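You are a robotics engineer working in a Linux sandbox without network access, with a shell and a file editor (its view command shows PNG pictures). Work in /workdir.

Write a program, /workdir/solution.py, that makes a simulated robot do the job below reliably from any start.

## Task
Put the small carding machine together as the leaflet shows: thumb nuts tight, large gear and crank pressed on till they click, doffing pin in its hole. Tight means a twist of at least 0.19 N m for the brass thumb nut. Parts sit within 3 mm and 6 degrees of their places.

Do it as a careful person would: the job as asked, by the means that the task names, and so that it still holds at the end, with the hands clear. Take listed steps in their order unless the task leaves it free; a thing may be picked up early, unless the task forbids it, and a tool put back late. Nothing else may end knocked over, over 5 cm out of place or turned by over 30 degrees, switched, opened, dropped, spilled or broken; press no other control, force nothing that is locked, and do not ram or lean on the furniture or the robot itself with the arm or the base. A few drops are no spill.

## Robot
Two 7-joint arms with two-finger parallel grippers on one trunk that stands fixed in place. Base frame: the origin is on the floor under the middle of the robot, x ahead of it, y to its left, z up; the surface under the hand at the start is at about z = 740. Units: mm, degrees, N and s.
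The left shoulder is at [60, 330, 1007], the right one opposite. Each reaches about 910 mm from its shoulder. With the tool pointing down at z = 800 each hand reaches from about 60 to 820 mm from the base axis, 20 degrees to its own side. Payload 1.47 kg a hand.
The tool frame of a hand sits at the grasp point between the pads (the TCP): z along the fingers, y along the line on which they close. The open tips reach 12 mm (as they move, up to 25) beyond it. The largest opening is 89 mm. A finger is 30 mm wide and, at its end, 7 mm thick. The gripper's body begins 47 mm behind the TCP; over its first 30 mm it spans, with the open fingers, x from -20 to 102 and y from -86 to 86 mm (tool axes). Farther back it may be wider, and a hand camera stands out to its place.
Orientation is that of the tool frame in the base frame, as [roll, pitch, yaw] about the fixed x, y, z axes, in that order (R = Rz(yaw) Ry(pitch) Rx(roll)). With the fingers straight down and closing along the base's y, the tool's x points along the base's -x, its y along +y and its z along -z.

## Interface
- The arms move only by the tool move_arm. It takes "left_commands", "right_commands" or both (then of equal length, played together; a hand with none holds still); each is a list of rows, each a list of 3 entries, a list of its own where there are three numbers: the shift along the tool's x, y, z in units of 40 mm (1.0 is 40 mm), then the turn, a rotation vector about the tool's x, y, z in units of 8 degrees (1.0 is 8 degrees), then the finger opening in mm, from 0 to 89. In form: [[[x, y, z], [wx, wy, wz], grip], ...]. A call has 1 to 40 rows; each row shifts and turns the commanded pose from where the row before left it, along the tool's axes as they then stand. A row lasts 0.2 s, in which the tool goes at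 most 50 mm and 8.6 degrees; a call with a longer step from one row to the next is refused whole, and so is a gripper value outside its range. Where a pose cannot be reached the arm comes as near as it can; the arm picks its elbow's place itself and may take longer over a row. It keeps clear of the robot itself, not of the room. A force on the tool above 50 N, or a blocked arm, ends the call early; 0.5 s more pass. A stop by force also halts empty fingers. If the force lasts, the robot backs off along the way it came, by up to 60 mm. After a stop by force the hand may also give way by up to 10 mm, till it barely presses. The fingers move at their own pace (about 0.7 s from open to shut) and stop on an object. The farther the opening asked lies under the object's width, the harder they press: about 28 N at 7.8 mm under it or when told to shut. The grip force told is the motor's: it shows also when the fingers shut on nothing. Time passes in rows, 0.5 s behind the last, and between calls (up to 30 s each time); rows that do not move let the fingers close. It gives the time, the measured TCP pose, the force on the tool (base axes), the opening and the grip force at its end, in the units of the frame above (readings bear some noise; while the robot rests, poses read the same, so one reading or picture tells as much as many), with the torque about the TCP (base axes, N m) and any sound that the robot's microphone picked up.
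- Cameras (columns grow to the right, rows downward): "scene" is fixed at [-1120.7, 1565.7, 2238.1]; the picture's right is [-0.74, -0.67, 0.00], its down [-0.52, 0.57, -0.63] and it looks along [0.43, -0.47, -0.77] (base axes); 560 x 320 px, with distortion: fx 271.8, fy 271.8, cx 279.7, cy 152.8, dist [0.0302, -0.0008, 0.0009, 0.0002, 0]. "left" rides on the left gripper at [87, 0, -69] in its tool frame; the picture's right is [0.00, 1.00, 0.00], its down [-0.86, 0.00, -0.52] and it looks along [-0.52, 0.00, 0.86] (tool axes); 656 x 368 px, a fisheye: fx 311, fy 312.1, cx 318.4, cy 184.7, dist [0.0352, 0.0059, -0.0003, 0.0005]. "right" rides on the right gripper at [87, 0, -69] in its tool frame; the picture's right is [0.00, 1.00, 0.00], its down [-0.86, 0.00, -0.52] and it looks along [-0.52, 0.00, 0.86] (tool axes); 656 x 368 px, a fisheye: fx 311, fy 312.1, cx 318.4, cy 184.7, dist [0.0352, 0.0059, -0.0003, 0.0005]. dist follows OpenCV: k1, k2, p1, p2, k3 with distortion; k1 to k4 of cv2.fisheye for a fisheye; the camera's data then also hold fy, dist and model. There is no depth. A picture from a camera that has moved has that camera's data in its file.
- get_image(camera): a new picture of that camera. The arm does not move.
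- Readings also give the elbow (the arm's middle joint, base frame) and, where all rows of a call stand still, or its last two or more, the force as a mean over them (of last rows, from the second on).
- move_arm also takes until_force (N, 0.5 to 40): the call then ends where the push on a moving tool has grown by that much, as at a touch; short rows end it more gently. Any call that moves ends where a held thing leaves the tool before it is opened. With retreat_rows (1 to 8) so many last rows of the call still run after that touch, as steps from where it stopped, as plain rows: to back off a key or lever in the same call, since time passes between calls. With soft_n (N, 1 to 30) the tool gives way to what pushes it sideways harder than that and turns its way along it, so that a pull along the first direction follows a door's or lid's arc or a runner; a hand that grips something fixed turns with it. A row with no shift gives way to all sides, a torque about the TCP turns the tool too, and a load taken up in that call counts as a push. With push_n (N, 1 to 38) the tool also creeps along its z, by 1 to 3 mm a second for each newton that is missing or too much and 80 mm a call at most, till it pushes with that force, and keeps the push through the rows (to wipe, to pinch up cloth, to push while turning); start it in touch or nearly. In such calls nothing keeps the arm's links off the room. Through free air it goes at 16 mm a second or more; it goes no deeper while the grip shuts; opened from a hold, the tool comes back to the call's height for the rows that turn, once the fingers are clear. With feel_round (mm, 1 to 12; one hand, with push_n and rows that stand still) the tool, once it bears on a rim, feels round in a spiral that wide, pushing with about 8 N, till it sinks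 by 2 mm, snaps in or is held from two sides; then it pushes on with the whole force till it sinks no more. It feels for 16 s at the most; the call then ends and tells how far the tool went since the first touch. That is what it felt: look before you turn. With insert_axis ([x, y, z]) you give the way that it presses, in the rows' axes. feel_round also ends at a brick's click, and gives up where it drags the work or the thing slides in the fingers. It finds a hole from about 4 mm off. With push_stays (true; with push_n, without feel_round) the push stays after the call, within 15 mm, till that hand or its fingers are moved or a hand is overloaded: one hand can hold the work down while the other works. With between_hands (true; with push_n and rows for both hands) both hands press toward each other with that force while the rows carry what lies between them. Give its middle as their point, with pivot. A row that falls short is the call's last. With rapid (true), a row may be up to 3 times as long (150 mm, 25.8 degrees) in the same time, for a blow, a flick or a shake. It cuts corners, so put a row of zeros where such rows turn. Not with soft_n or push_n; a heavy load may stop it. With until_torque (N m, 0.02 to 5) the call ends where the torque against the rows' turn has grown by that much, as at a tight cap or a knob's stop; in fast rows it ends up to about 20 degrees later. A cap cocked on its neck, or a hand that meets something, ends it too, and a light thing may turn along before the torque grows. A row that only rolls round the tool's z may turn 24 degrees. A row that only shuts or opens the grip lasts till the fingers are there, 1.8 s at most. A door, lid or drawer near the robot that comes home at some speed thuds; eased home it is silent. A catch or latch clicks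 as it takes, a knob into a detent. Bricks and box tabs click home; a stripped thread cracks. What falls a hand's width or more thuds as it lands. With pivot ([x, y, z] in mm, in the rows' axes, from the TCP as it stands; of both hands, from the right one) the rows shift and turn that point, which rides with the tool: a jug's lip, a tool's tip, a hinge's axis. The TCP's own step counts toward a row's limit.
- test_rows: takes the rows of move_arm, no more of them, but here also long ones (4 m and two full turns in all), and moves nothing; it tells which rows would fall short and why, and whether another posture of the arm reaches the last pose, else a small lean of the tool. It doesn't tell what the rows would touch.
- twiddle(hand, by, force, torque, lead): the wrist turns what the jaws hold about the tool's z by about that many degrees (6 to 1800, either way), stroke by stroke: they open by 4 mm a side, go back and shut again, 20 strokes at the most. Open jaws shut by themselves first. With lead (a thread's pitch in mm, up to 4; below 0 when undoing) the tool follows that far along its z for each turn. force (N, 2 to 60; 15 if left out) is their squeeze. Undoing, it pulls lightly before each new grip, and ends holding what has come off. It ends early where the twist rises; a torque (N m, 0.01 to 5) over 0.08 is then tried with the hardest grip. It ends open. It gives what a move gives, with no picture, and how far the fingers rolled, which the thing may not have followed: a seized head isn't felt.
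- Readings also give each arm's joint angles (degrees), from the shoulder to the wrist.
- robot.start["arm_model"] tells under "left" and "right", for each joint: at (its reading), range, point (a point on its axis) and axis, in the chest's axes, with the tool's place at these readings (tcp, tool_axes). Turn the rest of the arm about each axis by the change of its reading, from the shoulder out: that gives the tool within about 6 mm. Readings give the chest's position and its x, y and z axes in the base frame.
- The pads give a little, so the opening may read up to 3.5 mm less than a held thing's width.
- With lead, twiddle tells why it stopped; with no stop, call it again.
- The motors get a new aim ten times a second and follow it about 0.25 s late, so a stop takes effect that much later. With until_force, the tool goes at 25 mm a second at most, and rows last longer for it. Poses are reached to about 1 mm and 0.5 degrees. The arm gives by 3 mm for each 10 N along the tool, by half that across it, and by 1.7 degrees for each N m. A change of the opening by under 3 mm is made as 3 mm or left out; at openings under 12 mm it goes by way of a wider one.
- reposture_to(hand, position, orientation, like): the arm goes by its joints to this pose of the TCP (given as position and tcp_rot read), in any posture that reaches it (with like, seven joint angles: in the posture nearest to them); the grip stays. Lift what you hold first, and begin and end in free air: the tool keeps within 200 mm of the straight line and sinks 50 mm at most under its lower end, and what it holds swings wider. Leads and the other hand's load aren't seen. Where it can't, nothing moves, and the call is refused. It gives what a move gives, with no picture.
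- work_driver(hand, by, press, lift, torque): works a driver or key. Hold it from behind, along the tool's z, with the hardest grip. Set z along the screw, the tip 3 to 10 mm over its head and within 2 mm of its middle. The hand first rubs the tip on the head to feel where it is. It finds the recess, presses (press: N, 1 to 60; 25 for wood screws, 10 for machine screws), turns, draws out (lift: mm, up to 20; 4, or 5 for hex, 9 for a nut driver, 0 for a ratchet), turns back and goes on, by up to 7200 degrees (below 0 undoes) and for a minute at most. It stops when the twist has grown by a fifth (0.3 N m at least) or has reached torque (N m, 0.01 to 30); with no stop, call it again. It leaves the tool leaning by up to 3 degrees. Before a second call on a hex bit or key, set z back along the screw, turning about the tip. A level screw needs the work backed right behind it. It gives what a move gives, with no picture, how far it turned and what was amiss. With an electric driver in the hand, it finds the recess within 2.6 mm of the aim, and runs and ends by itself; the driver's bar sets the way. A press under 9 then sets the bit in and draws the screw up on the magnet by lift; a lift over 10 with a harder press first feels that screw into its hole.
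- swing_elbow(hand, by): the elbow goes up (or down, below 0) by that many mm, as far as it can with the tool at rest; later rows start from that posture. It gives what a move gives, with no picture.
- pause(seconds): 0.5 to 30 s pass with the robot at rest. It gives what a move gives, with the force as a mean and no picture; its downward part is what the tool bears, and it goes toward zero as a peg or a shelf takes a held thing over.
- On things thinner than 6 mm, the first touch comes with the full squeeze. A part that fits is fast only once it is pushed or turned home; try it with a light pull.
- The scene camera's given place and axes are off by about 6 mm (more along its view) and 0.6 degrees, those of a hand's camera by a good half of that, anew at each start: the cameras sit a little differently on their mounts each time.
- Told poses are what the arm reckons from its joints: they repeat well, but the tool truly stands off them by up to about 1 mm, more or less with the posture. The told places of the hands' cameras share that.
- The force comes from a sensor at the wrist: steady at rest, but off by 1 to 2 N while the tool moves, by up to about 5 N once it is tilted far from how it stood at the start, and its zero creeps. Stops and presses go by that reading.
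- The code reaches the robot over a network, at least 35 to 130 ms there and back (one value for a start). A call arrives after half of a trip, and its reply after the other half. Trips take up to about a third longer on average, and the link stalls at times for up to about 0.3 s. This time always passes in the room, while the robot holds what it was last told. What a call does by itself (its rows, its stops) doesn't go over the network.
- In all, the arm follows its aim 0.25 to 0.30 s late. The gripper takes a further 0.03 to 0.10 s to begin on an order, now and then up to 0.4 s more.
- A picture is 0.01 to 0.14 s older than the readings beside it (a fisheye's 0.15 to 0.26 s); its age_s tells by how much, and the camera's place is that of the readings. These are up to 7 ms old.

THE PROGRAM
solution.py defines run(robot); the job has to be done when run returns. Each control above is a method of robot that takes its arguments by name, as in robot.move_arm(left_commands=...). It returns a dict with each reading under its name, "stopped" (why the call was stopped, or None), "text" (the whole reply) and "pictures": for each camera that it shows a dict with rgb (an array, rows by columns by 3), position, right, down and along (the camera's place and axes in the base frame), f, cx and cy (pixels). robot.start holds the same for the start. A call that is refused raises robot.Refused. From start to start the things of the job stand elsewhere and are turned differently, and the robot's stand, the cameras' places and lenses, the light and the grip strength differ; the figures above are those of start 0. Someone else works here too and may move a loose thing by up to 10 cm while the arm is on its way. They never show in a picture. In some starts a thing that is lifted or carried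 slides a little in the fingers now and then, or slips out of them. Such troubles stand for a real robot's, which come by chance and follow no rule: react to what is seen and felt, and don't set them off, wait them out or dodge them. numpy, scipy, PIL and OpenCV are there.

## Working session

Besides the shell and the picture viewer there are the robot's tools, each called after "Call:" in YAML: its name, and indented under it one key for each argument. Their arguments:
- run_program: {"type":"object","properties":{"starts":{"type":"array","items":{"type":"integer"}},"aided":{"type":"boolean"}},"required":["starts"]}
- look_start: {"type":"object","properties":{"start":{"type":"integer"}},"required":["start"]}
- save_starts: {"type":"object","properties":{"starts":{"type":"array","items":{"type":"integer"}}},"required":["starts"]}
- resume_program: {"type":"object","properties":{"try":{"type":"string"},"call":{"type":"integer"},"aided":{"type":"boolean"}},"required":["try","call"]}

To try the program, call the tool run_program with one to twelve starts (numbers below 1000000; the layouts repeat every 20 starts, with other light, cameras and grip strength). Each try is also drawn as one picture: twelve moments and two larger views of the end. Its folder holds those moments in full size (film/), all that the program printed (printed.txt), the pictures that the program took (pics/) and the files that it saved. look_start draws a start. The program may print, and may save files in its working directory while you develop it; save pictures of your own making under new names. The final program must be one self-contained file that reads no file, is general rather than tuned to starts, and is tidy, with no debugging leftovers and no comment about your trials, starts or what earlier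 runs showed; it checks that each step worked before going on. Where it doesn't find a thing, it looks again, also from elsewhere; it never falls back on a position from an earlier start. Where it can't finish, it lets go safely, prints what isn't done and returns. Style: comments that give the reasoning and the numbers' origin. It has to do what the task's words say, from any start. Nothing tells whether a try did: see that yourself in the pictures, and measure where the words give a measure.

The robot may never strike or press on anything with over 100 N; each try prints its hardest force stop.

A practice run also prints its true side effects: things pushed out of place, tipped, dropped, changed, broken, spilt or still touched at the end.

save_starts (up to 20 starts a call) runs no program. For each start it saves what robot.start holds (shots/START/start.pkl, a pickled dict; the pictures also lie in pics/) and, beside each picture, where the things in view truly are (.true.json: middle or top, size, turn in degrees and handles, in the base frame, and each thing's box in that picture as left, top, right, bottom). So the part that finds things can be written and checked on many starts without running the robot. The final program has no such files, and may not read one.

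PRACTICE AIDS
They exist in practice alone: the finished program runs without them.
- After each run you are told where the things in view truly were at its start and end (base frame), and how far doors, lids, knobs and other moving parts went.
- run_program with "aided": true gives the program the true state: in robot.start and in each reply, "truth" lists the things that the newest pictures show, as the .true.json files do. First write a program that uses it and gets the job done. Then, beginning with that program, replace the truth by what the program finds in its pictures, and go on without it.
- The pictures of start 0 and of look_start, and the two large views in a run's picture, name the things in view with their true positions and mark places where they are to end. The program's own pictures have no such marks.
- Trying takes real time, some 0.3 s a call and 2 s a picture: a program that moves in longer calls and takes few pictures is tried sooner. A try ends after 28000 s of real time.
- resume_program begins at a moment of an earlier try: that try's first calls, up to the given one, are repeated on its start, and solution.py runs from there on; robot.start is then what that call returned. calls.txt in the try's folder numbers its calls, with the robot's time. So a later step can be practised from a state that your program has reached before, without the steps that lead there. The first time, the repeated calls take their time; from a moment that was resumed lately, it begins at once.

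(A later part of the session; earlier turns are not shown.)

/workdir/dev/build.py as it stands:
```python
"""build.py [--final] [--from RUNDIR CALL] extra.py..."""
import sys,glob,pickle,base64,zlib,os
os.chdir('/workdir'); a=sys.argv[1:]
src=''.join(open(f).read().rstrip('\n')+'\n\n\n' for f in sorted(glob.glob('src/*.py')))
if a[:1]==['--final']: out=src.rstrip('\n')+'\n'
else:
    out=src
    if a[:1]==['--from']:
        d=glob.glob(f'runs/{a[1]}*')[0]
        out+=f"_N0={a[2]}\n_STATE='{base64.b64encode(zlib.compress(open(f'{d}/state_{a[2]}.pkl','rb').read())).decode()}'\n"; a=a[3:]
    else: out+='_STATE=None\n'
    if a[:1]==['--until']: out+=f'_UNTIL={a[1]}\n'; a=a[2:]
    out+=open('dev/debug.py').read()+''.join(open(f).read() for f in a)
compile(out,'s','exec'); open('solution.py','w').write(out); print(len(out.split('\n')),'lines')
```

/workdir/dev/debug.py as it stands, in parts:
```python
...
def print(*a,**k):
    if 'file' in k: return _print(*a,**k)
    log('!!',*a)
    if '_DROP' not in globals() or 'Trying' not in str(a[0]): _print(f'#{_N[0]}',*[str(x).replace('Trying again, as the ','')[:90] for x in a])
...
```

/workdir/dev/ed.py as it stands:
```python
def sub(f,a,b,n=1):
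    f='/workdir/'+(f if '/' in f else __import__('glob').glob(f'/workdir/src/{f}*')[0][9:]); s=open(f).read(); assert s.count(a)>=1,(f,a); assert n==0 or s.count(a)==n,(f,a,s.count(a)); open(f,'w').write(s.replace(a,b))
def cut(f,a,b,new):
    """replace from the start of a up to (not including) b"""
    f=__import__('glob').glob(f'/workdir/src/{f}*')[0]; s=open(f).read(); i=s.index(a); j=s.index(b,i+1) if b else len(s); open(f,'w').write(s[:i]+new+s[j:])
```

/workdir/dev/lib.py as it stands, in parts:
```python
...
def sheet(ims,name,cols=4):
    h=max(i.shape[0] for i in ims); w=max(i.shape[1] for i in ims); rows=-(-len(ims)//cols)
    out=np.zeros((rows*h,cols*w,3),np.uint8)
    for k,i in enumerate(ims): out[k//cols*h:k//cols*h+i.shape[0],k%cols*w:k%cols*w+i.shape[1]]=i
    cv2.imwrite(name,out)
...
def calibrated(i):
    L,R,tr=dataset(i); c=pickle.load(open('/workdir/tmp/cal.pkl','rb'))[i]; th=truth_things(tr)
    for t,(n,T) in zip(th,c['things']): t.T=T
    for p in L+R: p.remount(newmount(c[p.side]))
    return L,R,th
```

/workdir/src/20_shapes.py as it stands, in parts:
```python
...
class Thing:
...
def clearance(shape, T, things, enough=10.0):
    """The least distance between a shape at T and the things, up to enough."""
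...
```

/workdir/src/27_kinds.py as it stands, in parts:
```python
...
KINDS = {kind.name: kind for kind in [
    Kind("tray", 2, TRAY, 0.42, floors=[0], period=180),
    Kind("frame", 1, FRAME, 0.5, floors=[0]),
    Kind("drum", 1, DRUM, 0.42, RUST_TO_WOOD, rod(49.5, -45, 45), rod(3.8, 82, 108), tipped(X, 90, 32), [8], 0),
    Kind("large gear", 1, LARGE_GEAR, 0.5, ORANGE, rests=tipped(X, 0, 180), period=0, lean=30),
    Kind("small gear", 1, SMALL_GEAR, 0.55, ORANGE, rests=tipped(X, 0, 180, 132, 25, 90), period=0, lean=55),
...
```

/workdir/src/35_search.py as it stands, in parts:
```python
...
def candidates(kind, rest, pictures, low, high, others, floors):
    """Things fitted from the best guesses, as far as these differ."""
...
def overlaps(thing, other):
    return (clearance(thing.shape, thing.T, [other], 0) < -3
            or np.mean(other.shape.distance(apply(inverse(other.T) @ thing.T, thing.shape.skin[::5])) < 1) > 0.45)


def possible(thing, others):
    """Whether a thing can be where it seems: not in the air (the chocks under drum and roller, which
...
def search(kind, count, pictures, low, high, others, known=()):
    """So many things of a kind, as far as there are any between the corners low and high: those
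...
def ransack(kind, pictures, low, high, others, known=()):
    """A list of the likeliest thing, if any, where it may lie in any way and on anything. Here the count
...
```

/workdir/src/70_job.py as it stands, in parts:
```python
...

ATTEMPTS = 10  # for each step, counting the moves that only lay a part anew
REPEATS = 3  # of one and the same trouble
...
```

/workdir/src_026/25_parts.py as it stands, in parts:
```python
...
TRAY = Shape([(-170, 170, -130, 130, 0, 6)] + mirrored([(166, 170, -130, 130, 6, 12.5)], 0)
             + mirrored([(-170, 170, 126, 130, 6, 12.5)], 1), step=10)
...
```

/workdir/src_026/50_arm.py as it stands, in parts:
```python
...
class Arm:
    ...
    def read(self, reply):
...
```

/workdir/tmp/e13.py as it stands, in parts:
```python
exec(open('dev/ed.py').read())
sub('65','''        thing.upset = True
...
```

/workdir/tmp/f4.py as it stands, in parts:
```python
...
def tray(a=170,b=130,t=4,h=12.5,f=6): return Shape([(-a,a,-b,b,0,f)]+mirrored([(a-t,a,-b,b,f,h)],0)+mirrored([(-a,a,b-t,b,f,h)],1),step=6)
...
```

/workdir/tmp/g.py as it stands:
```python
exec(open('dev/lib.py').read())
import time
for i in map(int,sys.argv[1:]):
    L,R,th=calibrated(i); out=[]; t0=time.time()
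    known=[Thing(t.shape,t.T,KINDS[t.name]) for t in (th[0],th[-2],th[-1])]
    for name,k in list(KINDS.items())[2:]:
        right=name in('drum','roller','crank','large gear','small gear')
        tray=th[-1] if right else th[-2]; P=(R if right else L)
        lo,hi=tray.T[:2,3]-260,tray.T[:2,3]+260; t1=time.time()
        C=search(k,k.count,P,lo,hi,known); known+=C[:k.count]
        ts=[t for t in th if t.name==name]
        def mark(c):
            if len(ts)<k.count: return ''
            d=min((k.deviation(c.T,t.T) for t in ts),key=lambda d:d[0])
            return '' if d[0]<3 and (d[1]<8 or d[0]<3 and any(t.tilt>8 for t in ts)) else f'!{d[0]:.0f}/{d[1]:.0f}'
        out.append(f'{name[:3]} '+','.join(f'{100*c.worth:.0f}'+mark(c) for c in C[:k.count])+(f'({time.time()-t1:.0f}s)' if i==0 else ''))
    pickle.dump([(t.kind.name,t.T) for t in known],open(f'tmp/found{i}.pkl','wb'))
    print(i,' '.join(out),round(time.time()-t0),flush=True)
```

```bash
cd /workdir && cat src/50_arm* && cat src/45_grasps*
```

```text
# ----------------------------------------------------------------------------
# The arms.
# ----------------------------------------------------------------------------

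# From robot.start["arm_model"]: the links' lengths and how far each is bent off its own axis,
# and the wrist joint's place behind the TCP and beside the tool's axis.
UPPER_ARM, UPPER_BEND, FOREARM, FOREARM_BEND = 297.7, np.radians(10.2), 351.2, np.radians(12.7)
HAND_LENGTH, WRIST_OFFSET = 247.0, 76.0

SINK_STEP = 15  # mm a row downward: a stop comes 0.25 s late, and the arm is as stiff as 3 N/mm
STAGE = 16  # degrees of a joint in one move by the joints; the tool then keeps within 6 mm of a straight line

Posture = collections.namedtuple("Posture", "joints elbow wrist reached")


class Trouble(Exception):
    """A step did not go as it should."""


class Arm:
    def __init__(self, robot, side):
        self.robot, self.side = robot, side
        self.outward = 1 if side == "left" else -1
        self.shoulder = np.array([60.0, 330.0 * self.outward, 1007.0])
        self.tint = None
        self.grip = 89.0
        self.held = None  # the thing in the fingers,
        self.hold = None  # its pose in the tool frame,
        self.grasp = None  # how it was taken,
        self.origin = None  # where the tool was then,
        self.load = 0.0  # its weight,
        self.way_out = Z  # and the direction that frees it
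        self.snapped = False  # whether it has been heard to click home
        self.read(robot.start)
        camera = robot.start["pictures"][side]
        axes = Rotation.from_matrix(np.transpose([camera["right"], camera["down"], camera["along"]])).as_matrix()
        self.mount = inverse(self.T) @ pose(camera["position"], axes)

    def read(self, reply):
        def reading(name):
            return reply[f"{self.side}_{name}"]
        self.T = pose(reading("position"), Rotation.from_euler("xyz", reading("tcp_rot"), degrees=True).as_matrix())
        self.force, self.torque = np.array(reading("ft_force")), np.array(reading("wrist_torque"))
        self.width, self.squeeze = reading("width"), reading("grip_force")
        self.joints = np.array(reading("joint angles"))
        self.snapped |= bool(re.search("heard.*(snap|click)", reply.get("text", "")))
        if self.held:
            self.held.T = self.T @ self.hold
        return reply["stopped"]

    def posture(self, T):
        """The posture for a tool pose, or for an array of them, with the elbow upright over the line
        from shoulder to wrist. The wrist's offset depends on where the forearm comes from, hence
        the few rounds."""
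        x, z, tcp = T[..., :3, 0], T[..., :3, 2], T[..., :3, 3]
        offset = unit(np.cross(z, np.cross(tcp - self.shoulder + 300 * Z * z[..., 2:], z)))
        for _ in range(5):
            wrist = tcp - HAND_LENGTH * z - WRIST_OFFSET * offset
            way = wrist - self.shoulder
            reach = np.linalg.norm(way, axis=-1)
            span, slope = np.clip(reach, 150, UPPER_ARM + FOREARM - 1), np.arccos(way[..., 2] / reach)
            upper = slope - np.arccos((span ** 2 + UPPER_ARM ** 2 - FOREARM ** 2) / (2 * span * UPPER_ARM))
            fore = slope + np.arccos((span ** 2 + FOREARM ** 2 - UPPER_ARM ** 2) / (2 * span * FOREARM)) + FOREARM_BEND
            out = unit(way * (1, 1, 0))
            upper_axis, fore_axis = (out * np.sin(a)[..., None] + Z * np.cos(a)[..., None] for a in (upper, fore))
            hinge = unit(np.cross(fore_axis, z))
            offset = np.cross(z, hinge)
        q = np.stack([heading(out), np.degrees(upper - UPPER_BEND), 0 * upper, np.degrees(fore - upper + UPPER_BEND),
                      angle_about(fore_axis, np.cross(Z, out), hinge), angle_between(fore_axis, z),
                      angle_about(z, offset, x)], -1)
        q[..., ::2] *= -self.outward
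        return Posture(q, self.shoulder + UPPER_ARM * upper_axis, wrist, (reach > 165) & (reach < UPPER_ARM + FOREARM - 6))

    def axes_at(self, q):
        """The tool's orientation at these joint angles."""
        signed = np.where(np.arange(7) % 2, q, -self.outward * np.asarray(q)) + (0, 0, 0, 0, 0, 0, 180)
        return functools.reduce(np.matmul, map(turn, (Z, Y, Z, Y, Z, Y, Z), signed))[:3, :3]

    def path(self, A, B, step, spin):
        """Poses from A to B, at most step and spin apart. Large turns go the way round that the
        last joint allows."""
        distance, angle = gap(A, B)
        a, b = self.posture(np.array([A, B])).joints
        if abs(a[6] - b[6]) > 120 and angle > 15:
            half = pose((A[:3, 3] + B[:3, 3]) / 2, self.axes_at((a + b) / 2))
            return self.path(A, half, step, spin) + self.path(half, B, step, spin)
        count = 1 + int(max(distance / step, angle / spin, (A[2, 3] - B[2, 3]) / SINK_STEP))
        return [between(A, B, (k + 1) / count) for k in range(count)]

    def rows_through(self, poses):
        steps = [inverse(A) @ B for A, B in zip([self.T, *poses], poses)]
        return [[(D[:3, 3] / 40).tolist(), (rotation_vector(D) / 8).tolist(), self.grip] for D in steps]

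    def still(self, count=1):
        return [[[0, 0, 0], [0, 0, 0], self.grip]] * count

    def play(self, rows, **options):
        """Run the rows; gives the reason if they were stopped."""
        for first in range(0, len(rows), 40):
            stopped = self.read(self.robot.move_arm(**{f"{self.side}_commands": rows[first:first + 40]}, **options))
            if stopped:
                return stopped
        return None

    def move(self, goal, step, spin=8, **options):
        """The last row is one of rest."""
        return self.play(self.rows_through(self.path(self.T, goal, step, spin) + [goal]), **options)

    def check_move(self, stopped):
        if stopped:
            raise Trouble(f"the {self.side} arm did not get through: {stopped}")
        if self.held:
            self.check_grip()

    def go(self, goal, step=45, spin=8, **options):
        """A short move through free air. Rows add up small errors, so it may need a second go."""
        self.check_move(self.move(goal, step, spin, **options))
        if 2 < gap(self.T, goal)[0] < 15:
            self.check_move(self.move(goal, step, spin, **options))
        self.check_move(np.greater(gap(self.T, goal), (4, 3)).any() and "out of reach")

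    def reposture(self, T, joints=None):
        """Go to T by the joints, so as to arrive with these angles, or else with the elbow upright."""
        angles = Rotation.from_matrix(T[:3, :3]).as_euler("xyz", degrees=True)
        joints = self.posture(T).joints if joints is None else joints
        self.check_move(self.read(self.robot.reposture_to(
            hand=self.side, position=T[:3, 3].tolist(), orientation=angles.tolist(), like=joints.tolist())))

    def stages(self, goal, twist):
        """Poses on the way to the goal, each with joint angles that bring the elbow nearer to upright. From
        one to the next, the last joint turns by up to twist."""
        poses = self.path(self.T, goal, 15, 4)
        upright = self.posture(np.array([self.T, *poses])).joints
        joints = upright + np.linspace(1, 0, len(upright))[:, None] * wrap(self.joints - upright[0])
        done = np.cumsum((np.abs(np.diff(joints, axis=0)) / np.r_[[STAGE] * 6, twist]).max(1))
        ends = np.searchsorted(done, np.linspace(0, done[-1], int(done[-1]) + 2)[1:-1])
        return [(poses[k], joints[k + 1]) for k in sorted({*ends, len(poses) - 1})]

    def travel(self, goals, pace=1, **options):
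        """A long move through free air. In rows the arm lets its elbow wander, as far as to the wall, so
        they serve only for straight up and down, or in short stages for a slower pace."""
        for goal in goals:
            start, end = self.posture(np.array([self.T, goal])).joints
            if np.abs(end - start)[::2].max() < 8:
                self.go(goal, 45 * pace, 8 * pace, **options)
                continue
            for T, joints in self.stages(goal, 180 if pace == 1 else 45):
                if pace < 1:
                    self.check_move(self.move(T, 45 * pace, 8 * pace, **options))
                try:
                    self.reposture(T, joints)
                except self.robot.Refused:
                    self.go(T, 45 * pace, 8 * pace, **options)
            if goal is goals[-1]:
                self.jaws(self.grip)

    def back_off(self, by):
        """After a push the arm's aim lies some way beyond its pose, so the first go may fall short."""
        goal = moved(self.T, by)
        self.move(goal, 12)
        if gap(self.T, goal)[0] > 2:
            self.go(goal, 12)

    def creep(self, goal, force=4, step=3):
        """Move gently till the goal or a touch; tells whether it touched."""
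        return bool(self.move(goal, step, 2, until_force=force))

    @property
    def empty(self):
        """Whether the fingers have closed past what they took. The pads give by up to 3.5 mm."""
        return self.width < max((1 - self.grasp.give) * self.grasp.width - 3.5, 1)

    def check_grip(self):
        if self.empty:
            raise Trouble(f"the {self.held.kind.name} has left the fingers")

    def jaws(self, width):
        self.grip = float(np.clip(width, 0, 89))
        self.play(self.still(2))

    def rest(self):
        """Let the tool come to rest, as a picture is up to 0.26 s older than the readings."""
        self.read(self.robot.pause(seconds=0.5))

    def look(self):
        data = self.robot.get_image(camera=self.side)["pictures"][self.side]
        return Picture(data, self.T, self.width, self.mount, self.tint)

    def limbs(self, tools):
        """Points along the forearm and the hand, for an array of tool poses."""
        _, elbow, wrist, _ = self.posture(tools)
        share = np.linspace(0, 1, 6)[:, None, None]
        return np.concatenate([elbow + share * (wrist - elbow), tools[:, :3, 3] - share * HAND_LENGTH * tools[:, :3, 2]])

    def easy_yaw(self, point):
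        """The yaw of a hand that points down at this point with its last joint in the middle."""
        return heading(self.shoulder - point)
# ----------------------------------------------------------------------------
# How the parts can be held, and where they go.
# ----------------------------------------------------------------------------

# T: the tool in the part's frame; width: the part's between the pads; cost: how much worse it is
# than the best one; final: whether the part can be built in when held so; put: the tool in the frame
# of the part's goal as it lets go; give: the share of the width that may go as the part turns square between
# the pads; square: what T then becomes, if that is known.
Grasp = collections.namedtuple("Grasp", "T width cost final put give square", defaults=(None, 0, None))


def tilt_of(T):
    return angle_between(T[..., :3, 2], -Z)


def grasps(point, across, toward, width, depth, final=(), spins=(0, 180), slides=(0, -9, 9), cost=0, pitches=None):
    """Grasps of a point, with the pads closing across and the fingers pointing toward, their tips so
    deep beyond it. They may be spun about the fingers' direction, pitched about the closing line and
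    slid along the pads' width. final lists the pitches fit for building in, the best first."""
    start = pose(point, np.array([np.cross(across, toward), across, toward]).T)
    best = final[0] if final else 0
    return [Grasp(start @ turn(Z, spin) @ turn(Y, pitch) @ shift(slide, 0, depth - finger_tip(width)), width,
                  cost + min(abs(pitch - best), 60) / 15 + abs(slide) / 5, pitch in final)
            for spin in spins for pitch in pitches or {*final, *range(-180, 180, 15)} for slide in slides]


def by_the_shaft(at, rolls, pitch, final=False):
    """Grasps across a shaft, rolled about it from upright and with the hand leaning off the part's body.
    The deeper the shaft lies between the pads, the further it can sag before it runs off them."""
    return [grasp for roll in rolls for spin, lean in ((0, pitch * np.sign(at)), (180, -pitch * np.sign(at)))
            for depth in (17, 13, 9)
            for grasp in grasps((0, 0, at), apply(turn(Z, roll), X), apply(turn(Z, roll), -Y), 7.6 if at > 0 else 8.8, depth,
                                [lean] * final, [spin], [0], min(abs(abs(roll) - abs(rolls[0])) / 3, 5) + (17 - depth) / 5, [lean])]


def across_the_rail(at, roll):
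    R = turn(X, roll)
    return grasps((at, 0, 6), apply(R, Y), apply(R, -Z), np.abs(apply(R, Y)) @ (0, 17.6, 12), 3, slides=[0],
                  cost=abs(at) / 40 + (roll % 90 > 0), pitches=[0, 180])


def by_the_rim(angle, slant):
    """Grasps of the large gear's rim. Where it stands on its hub, the hand has to come at it slanting."""
    point, ways = apply(turn(Z, angle), (53, 0, 4)), [turn(Z, angle) @ turn(Y, tilt) for tilt in (slant, 0)]
    askew, square = (grasps(point, apply(R, Z), apply(R, -X), 8 + slant / 4, 6, slides=[0], cost=2, pitches=[0]) for R in ways)
    return [grasp._replace(give=slant / 80, square=other.T) for grasp, other in zip(askew, square)]


def by_the_corner(height, width, pitches, final=()):
    """Slanting grasps of a round thing that lies low, with the pads' corners just past its middle."""
    return grasps((0, 0, height), Y, -Z, width, 1, final, ROUND, (-9, 9), 2, pitches)


def pinches(thing):
    """All ways to get the pads round some piece of a thing as it lies: the tool's poses, the widths and
    the costs. Where the pads meet it askew, it turns itself square as they close; but it must not still be
    getting wider at their edges."""
    skin = apply(thing.T, thing.shape.skin[::1 + len(thing.shape.skin) // 1500])
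    cells = np.unique((skin - thing.middle) @ thing.T[:3, :3] // 20, axis=0, return_inverse=True)[1].ravel()
    along = heading(max(thing.T[:3, :3].T * (thing.shape.high - thing.shape.low)[:, None], key=lambda v: v[:2] @ v[:2]))
    turns = np.array([down(0, 0, 0, yaw) @ turn(X, roll) @ turn(Y, pitch) for yaw in np.arange(0, 180, 15) + along
                      for roll in (0, -15, 15, -30, 30, -50, 50) for pitch in range(-60, 61, 15)])
    found, span = [], 40 if thing.shape.radius < 40 else 25  # the jaws go round all of a small thing
    for centre in [thing.middle] + [skin[cells == cell].mean(0) for cell in set(cells)]:
        x, y, z = np.moveaxis((skin[np.linalg.norm(skin - centre, axis=1) < 45] - centre) @ turns[:, :3, :3], -1, 0)
        for depth in -3, 1, 5, 10:
            ends, inner_ends = (np.array([
                np.where((np.abs(x) < 15 - edge) & (np.abs(y) < span) & (z < depth - edge), side * y, -99).max(1)
                for side in (-1, 1)]) for edge in (0, 3))
            good = ((ends - inner_ends).max(0) < 1) & (ends.sum(0) > 2)
            tools, widths = moved(turns[good], centre), ends.sum(0)[good]
            tools[:, :3, 3] += (tools[:, :3, 1] * (widths / 2 - ends[0, good])[:, None]
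                                + tools[:, :3, 2] * (depth - finger_tip(widths))[:, None])
            costs = np.linalg.norm(centre - thing.middle) / 15 + widths / 10 - depth / 5 + tilt_of(tools) / 30
            found += [(tools @ turn(Z, spin), widths, costs) for spin in (0, 180)]
    return map(np.concatenate, zip(*found))


ROUND = range(0, 360, 15)
SLANTS = (-45, 45, -60, 60)  # for posts and pin that lie: they can't be stood on the table to be gripped anew
HUB_PITCHES = (-10, -15, -20)  # keep the wrist off the table while a gear goes on sideways
GRASPS = {
    "block": grasps((0, 0, 15), Y, -Z, 24.8, 5, [0], pitches=[0]) + grasps((0, 0, 11), Y, -Z, 24.8, -1, cost=1)
    + grasps((0, 0, 11), X, -Z, 31.8, 2, cost=1) + grasps((0, 0, 11), Z, Y, 22, 0, cost=1),
    "pan": grasps((-47.6, 0, 24), X, -Z, 2.8, 10, [0]),
    # The drum is wider than the hand opens. Its 0.4 N m would twist its shaft between upright pads, which
    # hold 0.3 N m by friction; with the hand rolled, most of it bears on their faces instead.
    "drum": by_the_shaft(93, (65, -65, 60, -60, 55, -55, 50, -50), 12, True) + by_the_shaft(93, (50, -50, 35, -35), 0)
    + by_the_shaft(-66, (50, -50, 35, -35), 0),
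    # Next to the drum there is no room for fingers round the roller.
    "roller": by_the_shaft(91, (15, -15, 20, -20, 10, -10, 0, 30, -30, 45, -45), 0, True)
    + by_the_shaft(-66, (0, 20, -20, 40, -40), 0) + grasps((0, 0, 0), X, -Y, 42.9, 8, pitches=[0, -30, 30]),
    "rail": [grasp for x in (-27, 27) for grasp in grasps((x, 0, 9), Y, -Z, 17.6, 3, [0], slides=[0])]
    + [grasp for x in (-90, -60, 0, 60, 90) for roll in (0, -20, 20, 90) for grasp in across_the_rail(x, roll)],
    "nut": grasps((0, 0, 12.3), Y, -Z, 26, 4.3, [0], ROUND, pitches=range(-90, 91, 15))
    + by_the_corner(12.3, 26, (135, -135, 150, -150)),
    "small gear": grasps((0, 0, 14.5), Y, -Z, 21.2, 3.1, HUB_PITCHES, ROUND, [0])
    + grasps((0, 0, 5), Y, -Z, 37, 2.5, spins=range(0, 360, 30), cost=2),
    "large gear": grasps((0, 0, 20), Y, -Z, 25.4, 8, HUB_PITCHES, ROUND, [0])
    + [grasp for angle in ROUND for slant in (0, 35) for grasp in by_the_rim(angle, slant)],
    "crank": grasps((0, 0, 10), Y, -Z, 23.6, 4.5, HUB_PITCHES, (0, -30, 30), [0])
    + grasps((0, 0, 7.9), Z, Y, 15.8, 2, pitches=[0, 180], cost=1)
    + grasps((52, 0, 42), Y, -Z, 16, 4, spins=range(0, 360, 30), cost=1),
    "post": grasps((0, 0, 52), Y, -Z, 13.8, 6, (0, -15, 15), ROUND) + by_the_corner(48, 13.8, SLANTS, SLANTS),
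    "brush": grasps((0, 0, 19.5), X, -Z, 22, 5.5, [0], slides=(0, -15, 15))
    + grasps((0, 0, 19.5), X, Z, 22, 2, cost=2, pitches=[0]) + grasps((0, 0, 13), Z, X, 26, 3, cost=2, pitches=(0, 180)),
    "pin": grasps((0, 0, 98), Y, -Z, 16.5, 7, (0, -15, 15), ROUND) + by_the_corner(98, 16.5, SLANTS, SLANTS)}
# Pairs of grasps that have the frame's middle between them: by its end bars, or by its walls.
FRAME_GRASPS = [pair for one, other in [
    [((-147.3, 0, 44), X, 24.7), ((148, 0, 27), X, 20)],
    *[[((near, y, 76), Y, 17.8), ((far, -y, 76), Y, 17.8)] for near, far in ((-125, 115), (-70, 95)) for y in (-WALL_Y, WALL_Y)]]
    for pair in itertools.product(*[grasps(point, across, -Z, width, 7, slides=[0], pitches=[0])
                                    for point, across, width in (one, other)])]

# T: the part's place in the frame; way: the direction it comes from; lead: how far out it may first
# touch; stop: how far out it is let go; push: the force that takes it home, if it is felt in.
Seat = collections.namedtuple("Seat", "name T lead stop push way", defaults=(0, 0, Z))
SIDES = (-WALL_Y, WALL_Y)
ALONG_SHAFT = turn(X, 90)
HANGING = ALONG_SHAFT @ turn(Z, -90)
CLICKING = ("large gear", "crank")
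# In the leaflet's order.
SEATS = [
    *[Seat("block", shift(x, y, 62.2), 22, push=10) for x in (DRUM_X, ROLLER_X) for y in SIDES],
    Seat("pan", shift(-97, 0, 50.2), 35),
    Seat("drum", shift(DRUM_X, 0, SHAFT_Z) @ ALONG_SHAFT, 60),
    Seat("roller", shift(ROLLER_X, 0, SHAFT_Z) @ ALONG_SHAFT, 30),
    # The roller is in the inner finger's way, so a rail slides the last bit down its studs by itself.
    *[Seat("rail", shift(20.5, y, WALL_TOP), 21, stop=11) for y in SIDES],
    # The thread takes a nut 3 mm down its stud.
    *[Seat("nut", shift(x, y, RAIL_TOP), 9, stop=5.8, push=5) for x, y in zip(STUDS_X * 2, SIDES + SIDES[::-1])],
    Seat("small gear", shift(DRUM_X, -75, SHAFT_Z) @ HANGING, 33, push=12, way=-Y),
    Seat("large gear", shift(ROLLER_X, -75, SHAFT_Z) @ HANGING, 18, push=20, way=-Y),
    Seat("crank", shift(DRUM_X, -93, SHAFT_Z) @ HANGING, 15, push=20, way=-Y),
    *[Seat("post", shift(DRUM_X, y, RAIL_TOP - 10.5), 10.5, push=8) for y in SIDES],
    Seat("brush", shift(DRUM_X, 0, 132.8), 10),
    Seat("pin", shift(PIN_X, WALL_Y, 28), 56, push=6)]
```

```bash
cd /workdir && sed -i 's/Kind("drum", 1, DRUM, 0.42/Kind("drum", 1, DRUM, 0.47/' src/27_kinds.py && export OMP_NUM_THREADS=1 && python3 tmp/g.py 19 && python3 - <<'EOF'
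exec(open('dev/lib.py').read())
L,R,th=calibrated(19); known=[Thing(t.shape,t.T,KINDS[t.name]) for t in (th[0],th[-2],th[-1])]; k=KINDS['drum']; tray=th[-1]
d=[t for t in th if t.name=='drum'][0]; print(d.middle,d.T[:3,2])
for x in itertools.islice(candidates(k,k.rests[0],R,tray.T[:2,3]-260,tray.T[:2,3]+260,known,k.floors),8): print(round(x.worth,2),x.middle,x.T[:3,2],possible(x,known),clearance(x.shape,x.T,known))
EOF
```

```text
19 dru 49!4/0 lar  sma 28!11/161 rol 42 cra 31 pan 72 bru 66 rai 67,64 rac 59 pin 49 pos 59,56 nut 64,63,61,59 blo 65,64,58,55 44
[ 499. -307.  800.] [-0.98  0.19  0.  ]
0.24 [ 516.17 -295.51  797.35] [0.2  0.98 0.01] True 1.4679465546934551
0.21 [ 510.21 -325.65  796.25] [-0.23 -0.97 -0.01] True 0.4078383827273697
0.2 [ 511.81 -326.85  796.65] [-0.08 -1.    0.01] True 0.8407808965423271
0.22 [ 515.48 -298.01  800.48] [0.07 1.   0.  ] True 4.907033761448886
0.19 [ 505.91 -322.48  799.16] [-0.32 -0.95 -0.01] True 3.4275870204835215
0.2 [ 518.13 -293.79  797.38] [ 0.32  0.95 -0.01] True 1.600604625645687
0.42 [ 528.61 -313.88  796.52] [ 0.98 -0.18 -0.  ] True 0.963531581938561
0.49 [ 499.98 -308.51  796.57] [-0.98  0.18  0.  ] True 1.0021725929870726
```

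```bash
cd /workdir && export OMP_NUM_THREADS=1 && python3 - <<'EOF'
exec(open('dev/lib.py').read())
L,R,th=calibrated(19); known=[Thing(t.shape,t.T,KINDS[t.name]) for t in (th[0],th[-2],th[-1])]; tray=th[-1]
lo,hi=tray.T[:2,3]-260,tray.T[:2,3]+260
known+=search(KINDS['drum'],1,R,lo,hi,known); k=KINDS['large gear']
for x in itertools.islice(candidates(k,k.rests[0],R,lo,hi,known,k.floors),4): print(round(x.worth,2),x.middle,x.T[:3,2],possible(x,known),[round(clearance(x.shape,x.T,[o]),1) for o in known])
print([t.middle for t in known])
sheet([np.uint8(p.rgb[:,:,::-1]) for p in R[-4:]],'tmp/a.png',2)
EOF
```

```text
0.67 [ 362.39 -160.04  756.93] [ 0.01 -0.01  1.  ] False [10.0, 10.0, np.float64(-3.6), 10.0]
0.67 [ 362.33 -160.05  757.  ] [ 0.01 -0.01  1.  ] False [10.0, 10.0, np.float64(-3.4), 10.0]
0.16 [377.98  39.01 774.41] [-0.01  0.22  0.98] False [np.float64(-5.0), 10.0, 10.0, 10.0]
[array([459.93, 130.54, 792.65]), array([420.23, 438.55, 746.25]), array([ 444.89, -236.92,  746.25]), array([ 499.98, -308.51,  796.57])]
```

View /workdir/tmp/a.png

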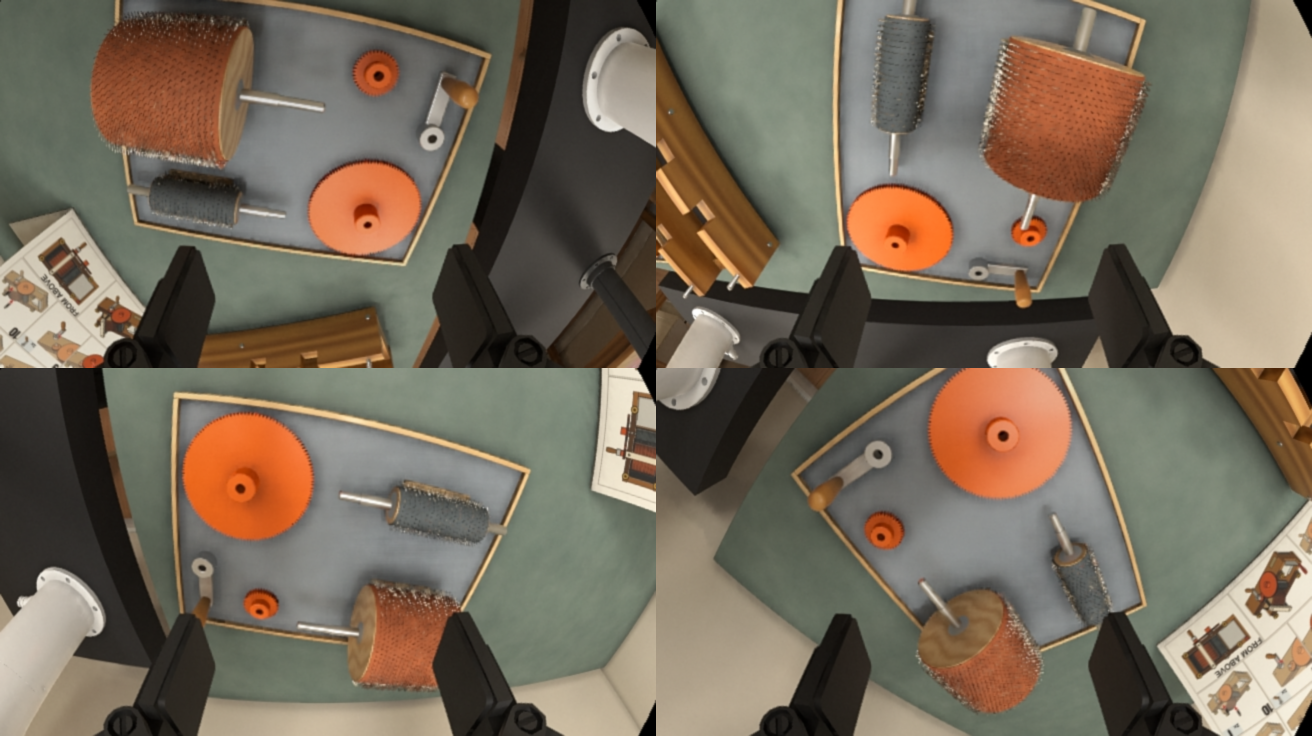

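```bash
cd /workdir && python3 - <<'EOF'
exec(open('dev/ed.py').read())
sub('35','''    return (clearance(thing.shape, thing.T, [other], 0) < -3
''','''    """Heights are what a fit tells least well, so a thing may seem to sink further into a tray."""
    return (clearance(thing.shape, thing.T, [other], 0) < (-5 if other.shape is TRAY else -3)
''')
sub('70','ATTEMPTS = 10 ','ATTEMPTS = 14 ')
EOF
export OMP_NUM_THREADS=1; (python3 tmp/g.py 19 10 > tmp/o1 &); python3 tmp/g.py 3 16; cat tmp/o1
cp -r src src_027; python3 dev/build.py
```

```text
3 dru 56!3/0 lar 69 sma 68!3/1 rol 43 cra 65 pan 54 bru 57 rai 60!4/0,55 rac 49 pin 43 pos 50,43 nut 64,58,54,51 blo 52,52,52,48 66
16 dru 56 lar 69 sma 69 rol 42 cra 64 pan 70 bru 67 rai 62,62 rac 54 pin 50 pos 55,53 nut 64,57,55,63 blo 64,58!4/0,58,54 21
19 dru 49!4/0 lar 67 sma 66!4/0 rol 42 cra 60 pan 72 bru 66 rai 67,64 rac 59 pin 49 pos 59,56 nut 64,63,61,59 blo 65,64,58,55 16
10 dru 47 lar 73 sma 69!3/0 rol 42 cra 54 pan 67 bru 67 rai 66!3/3,60 rac 55 pin 48 pos 54,49 nut 65,56,55,54 blo 63,56!4/2,53,47 64
2338 lines
```

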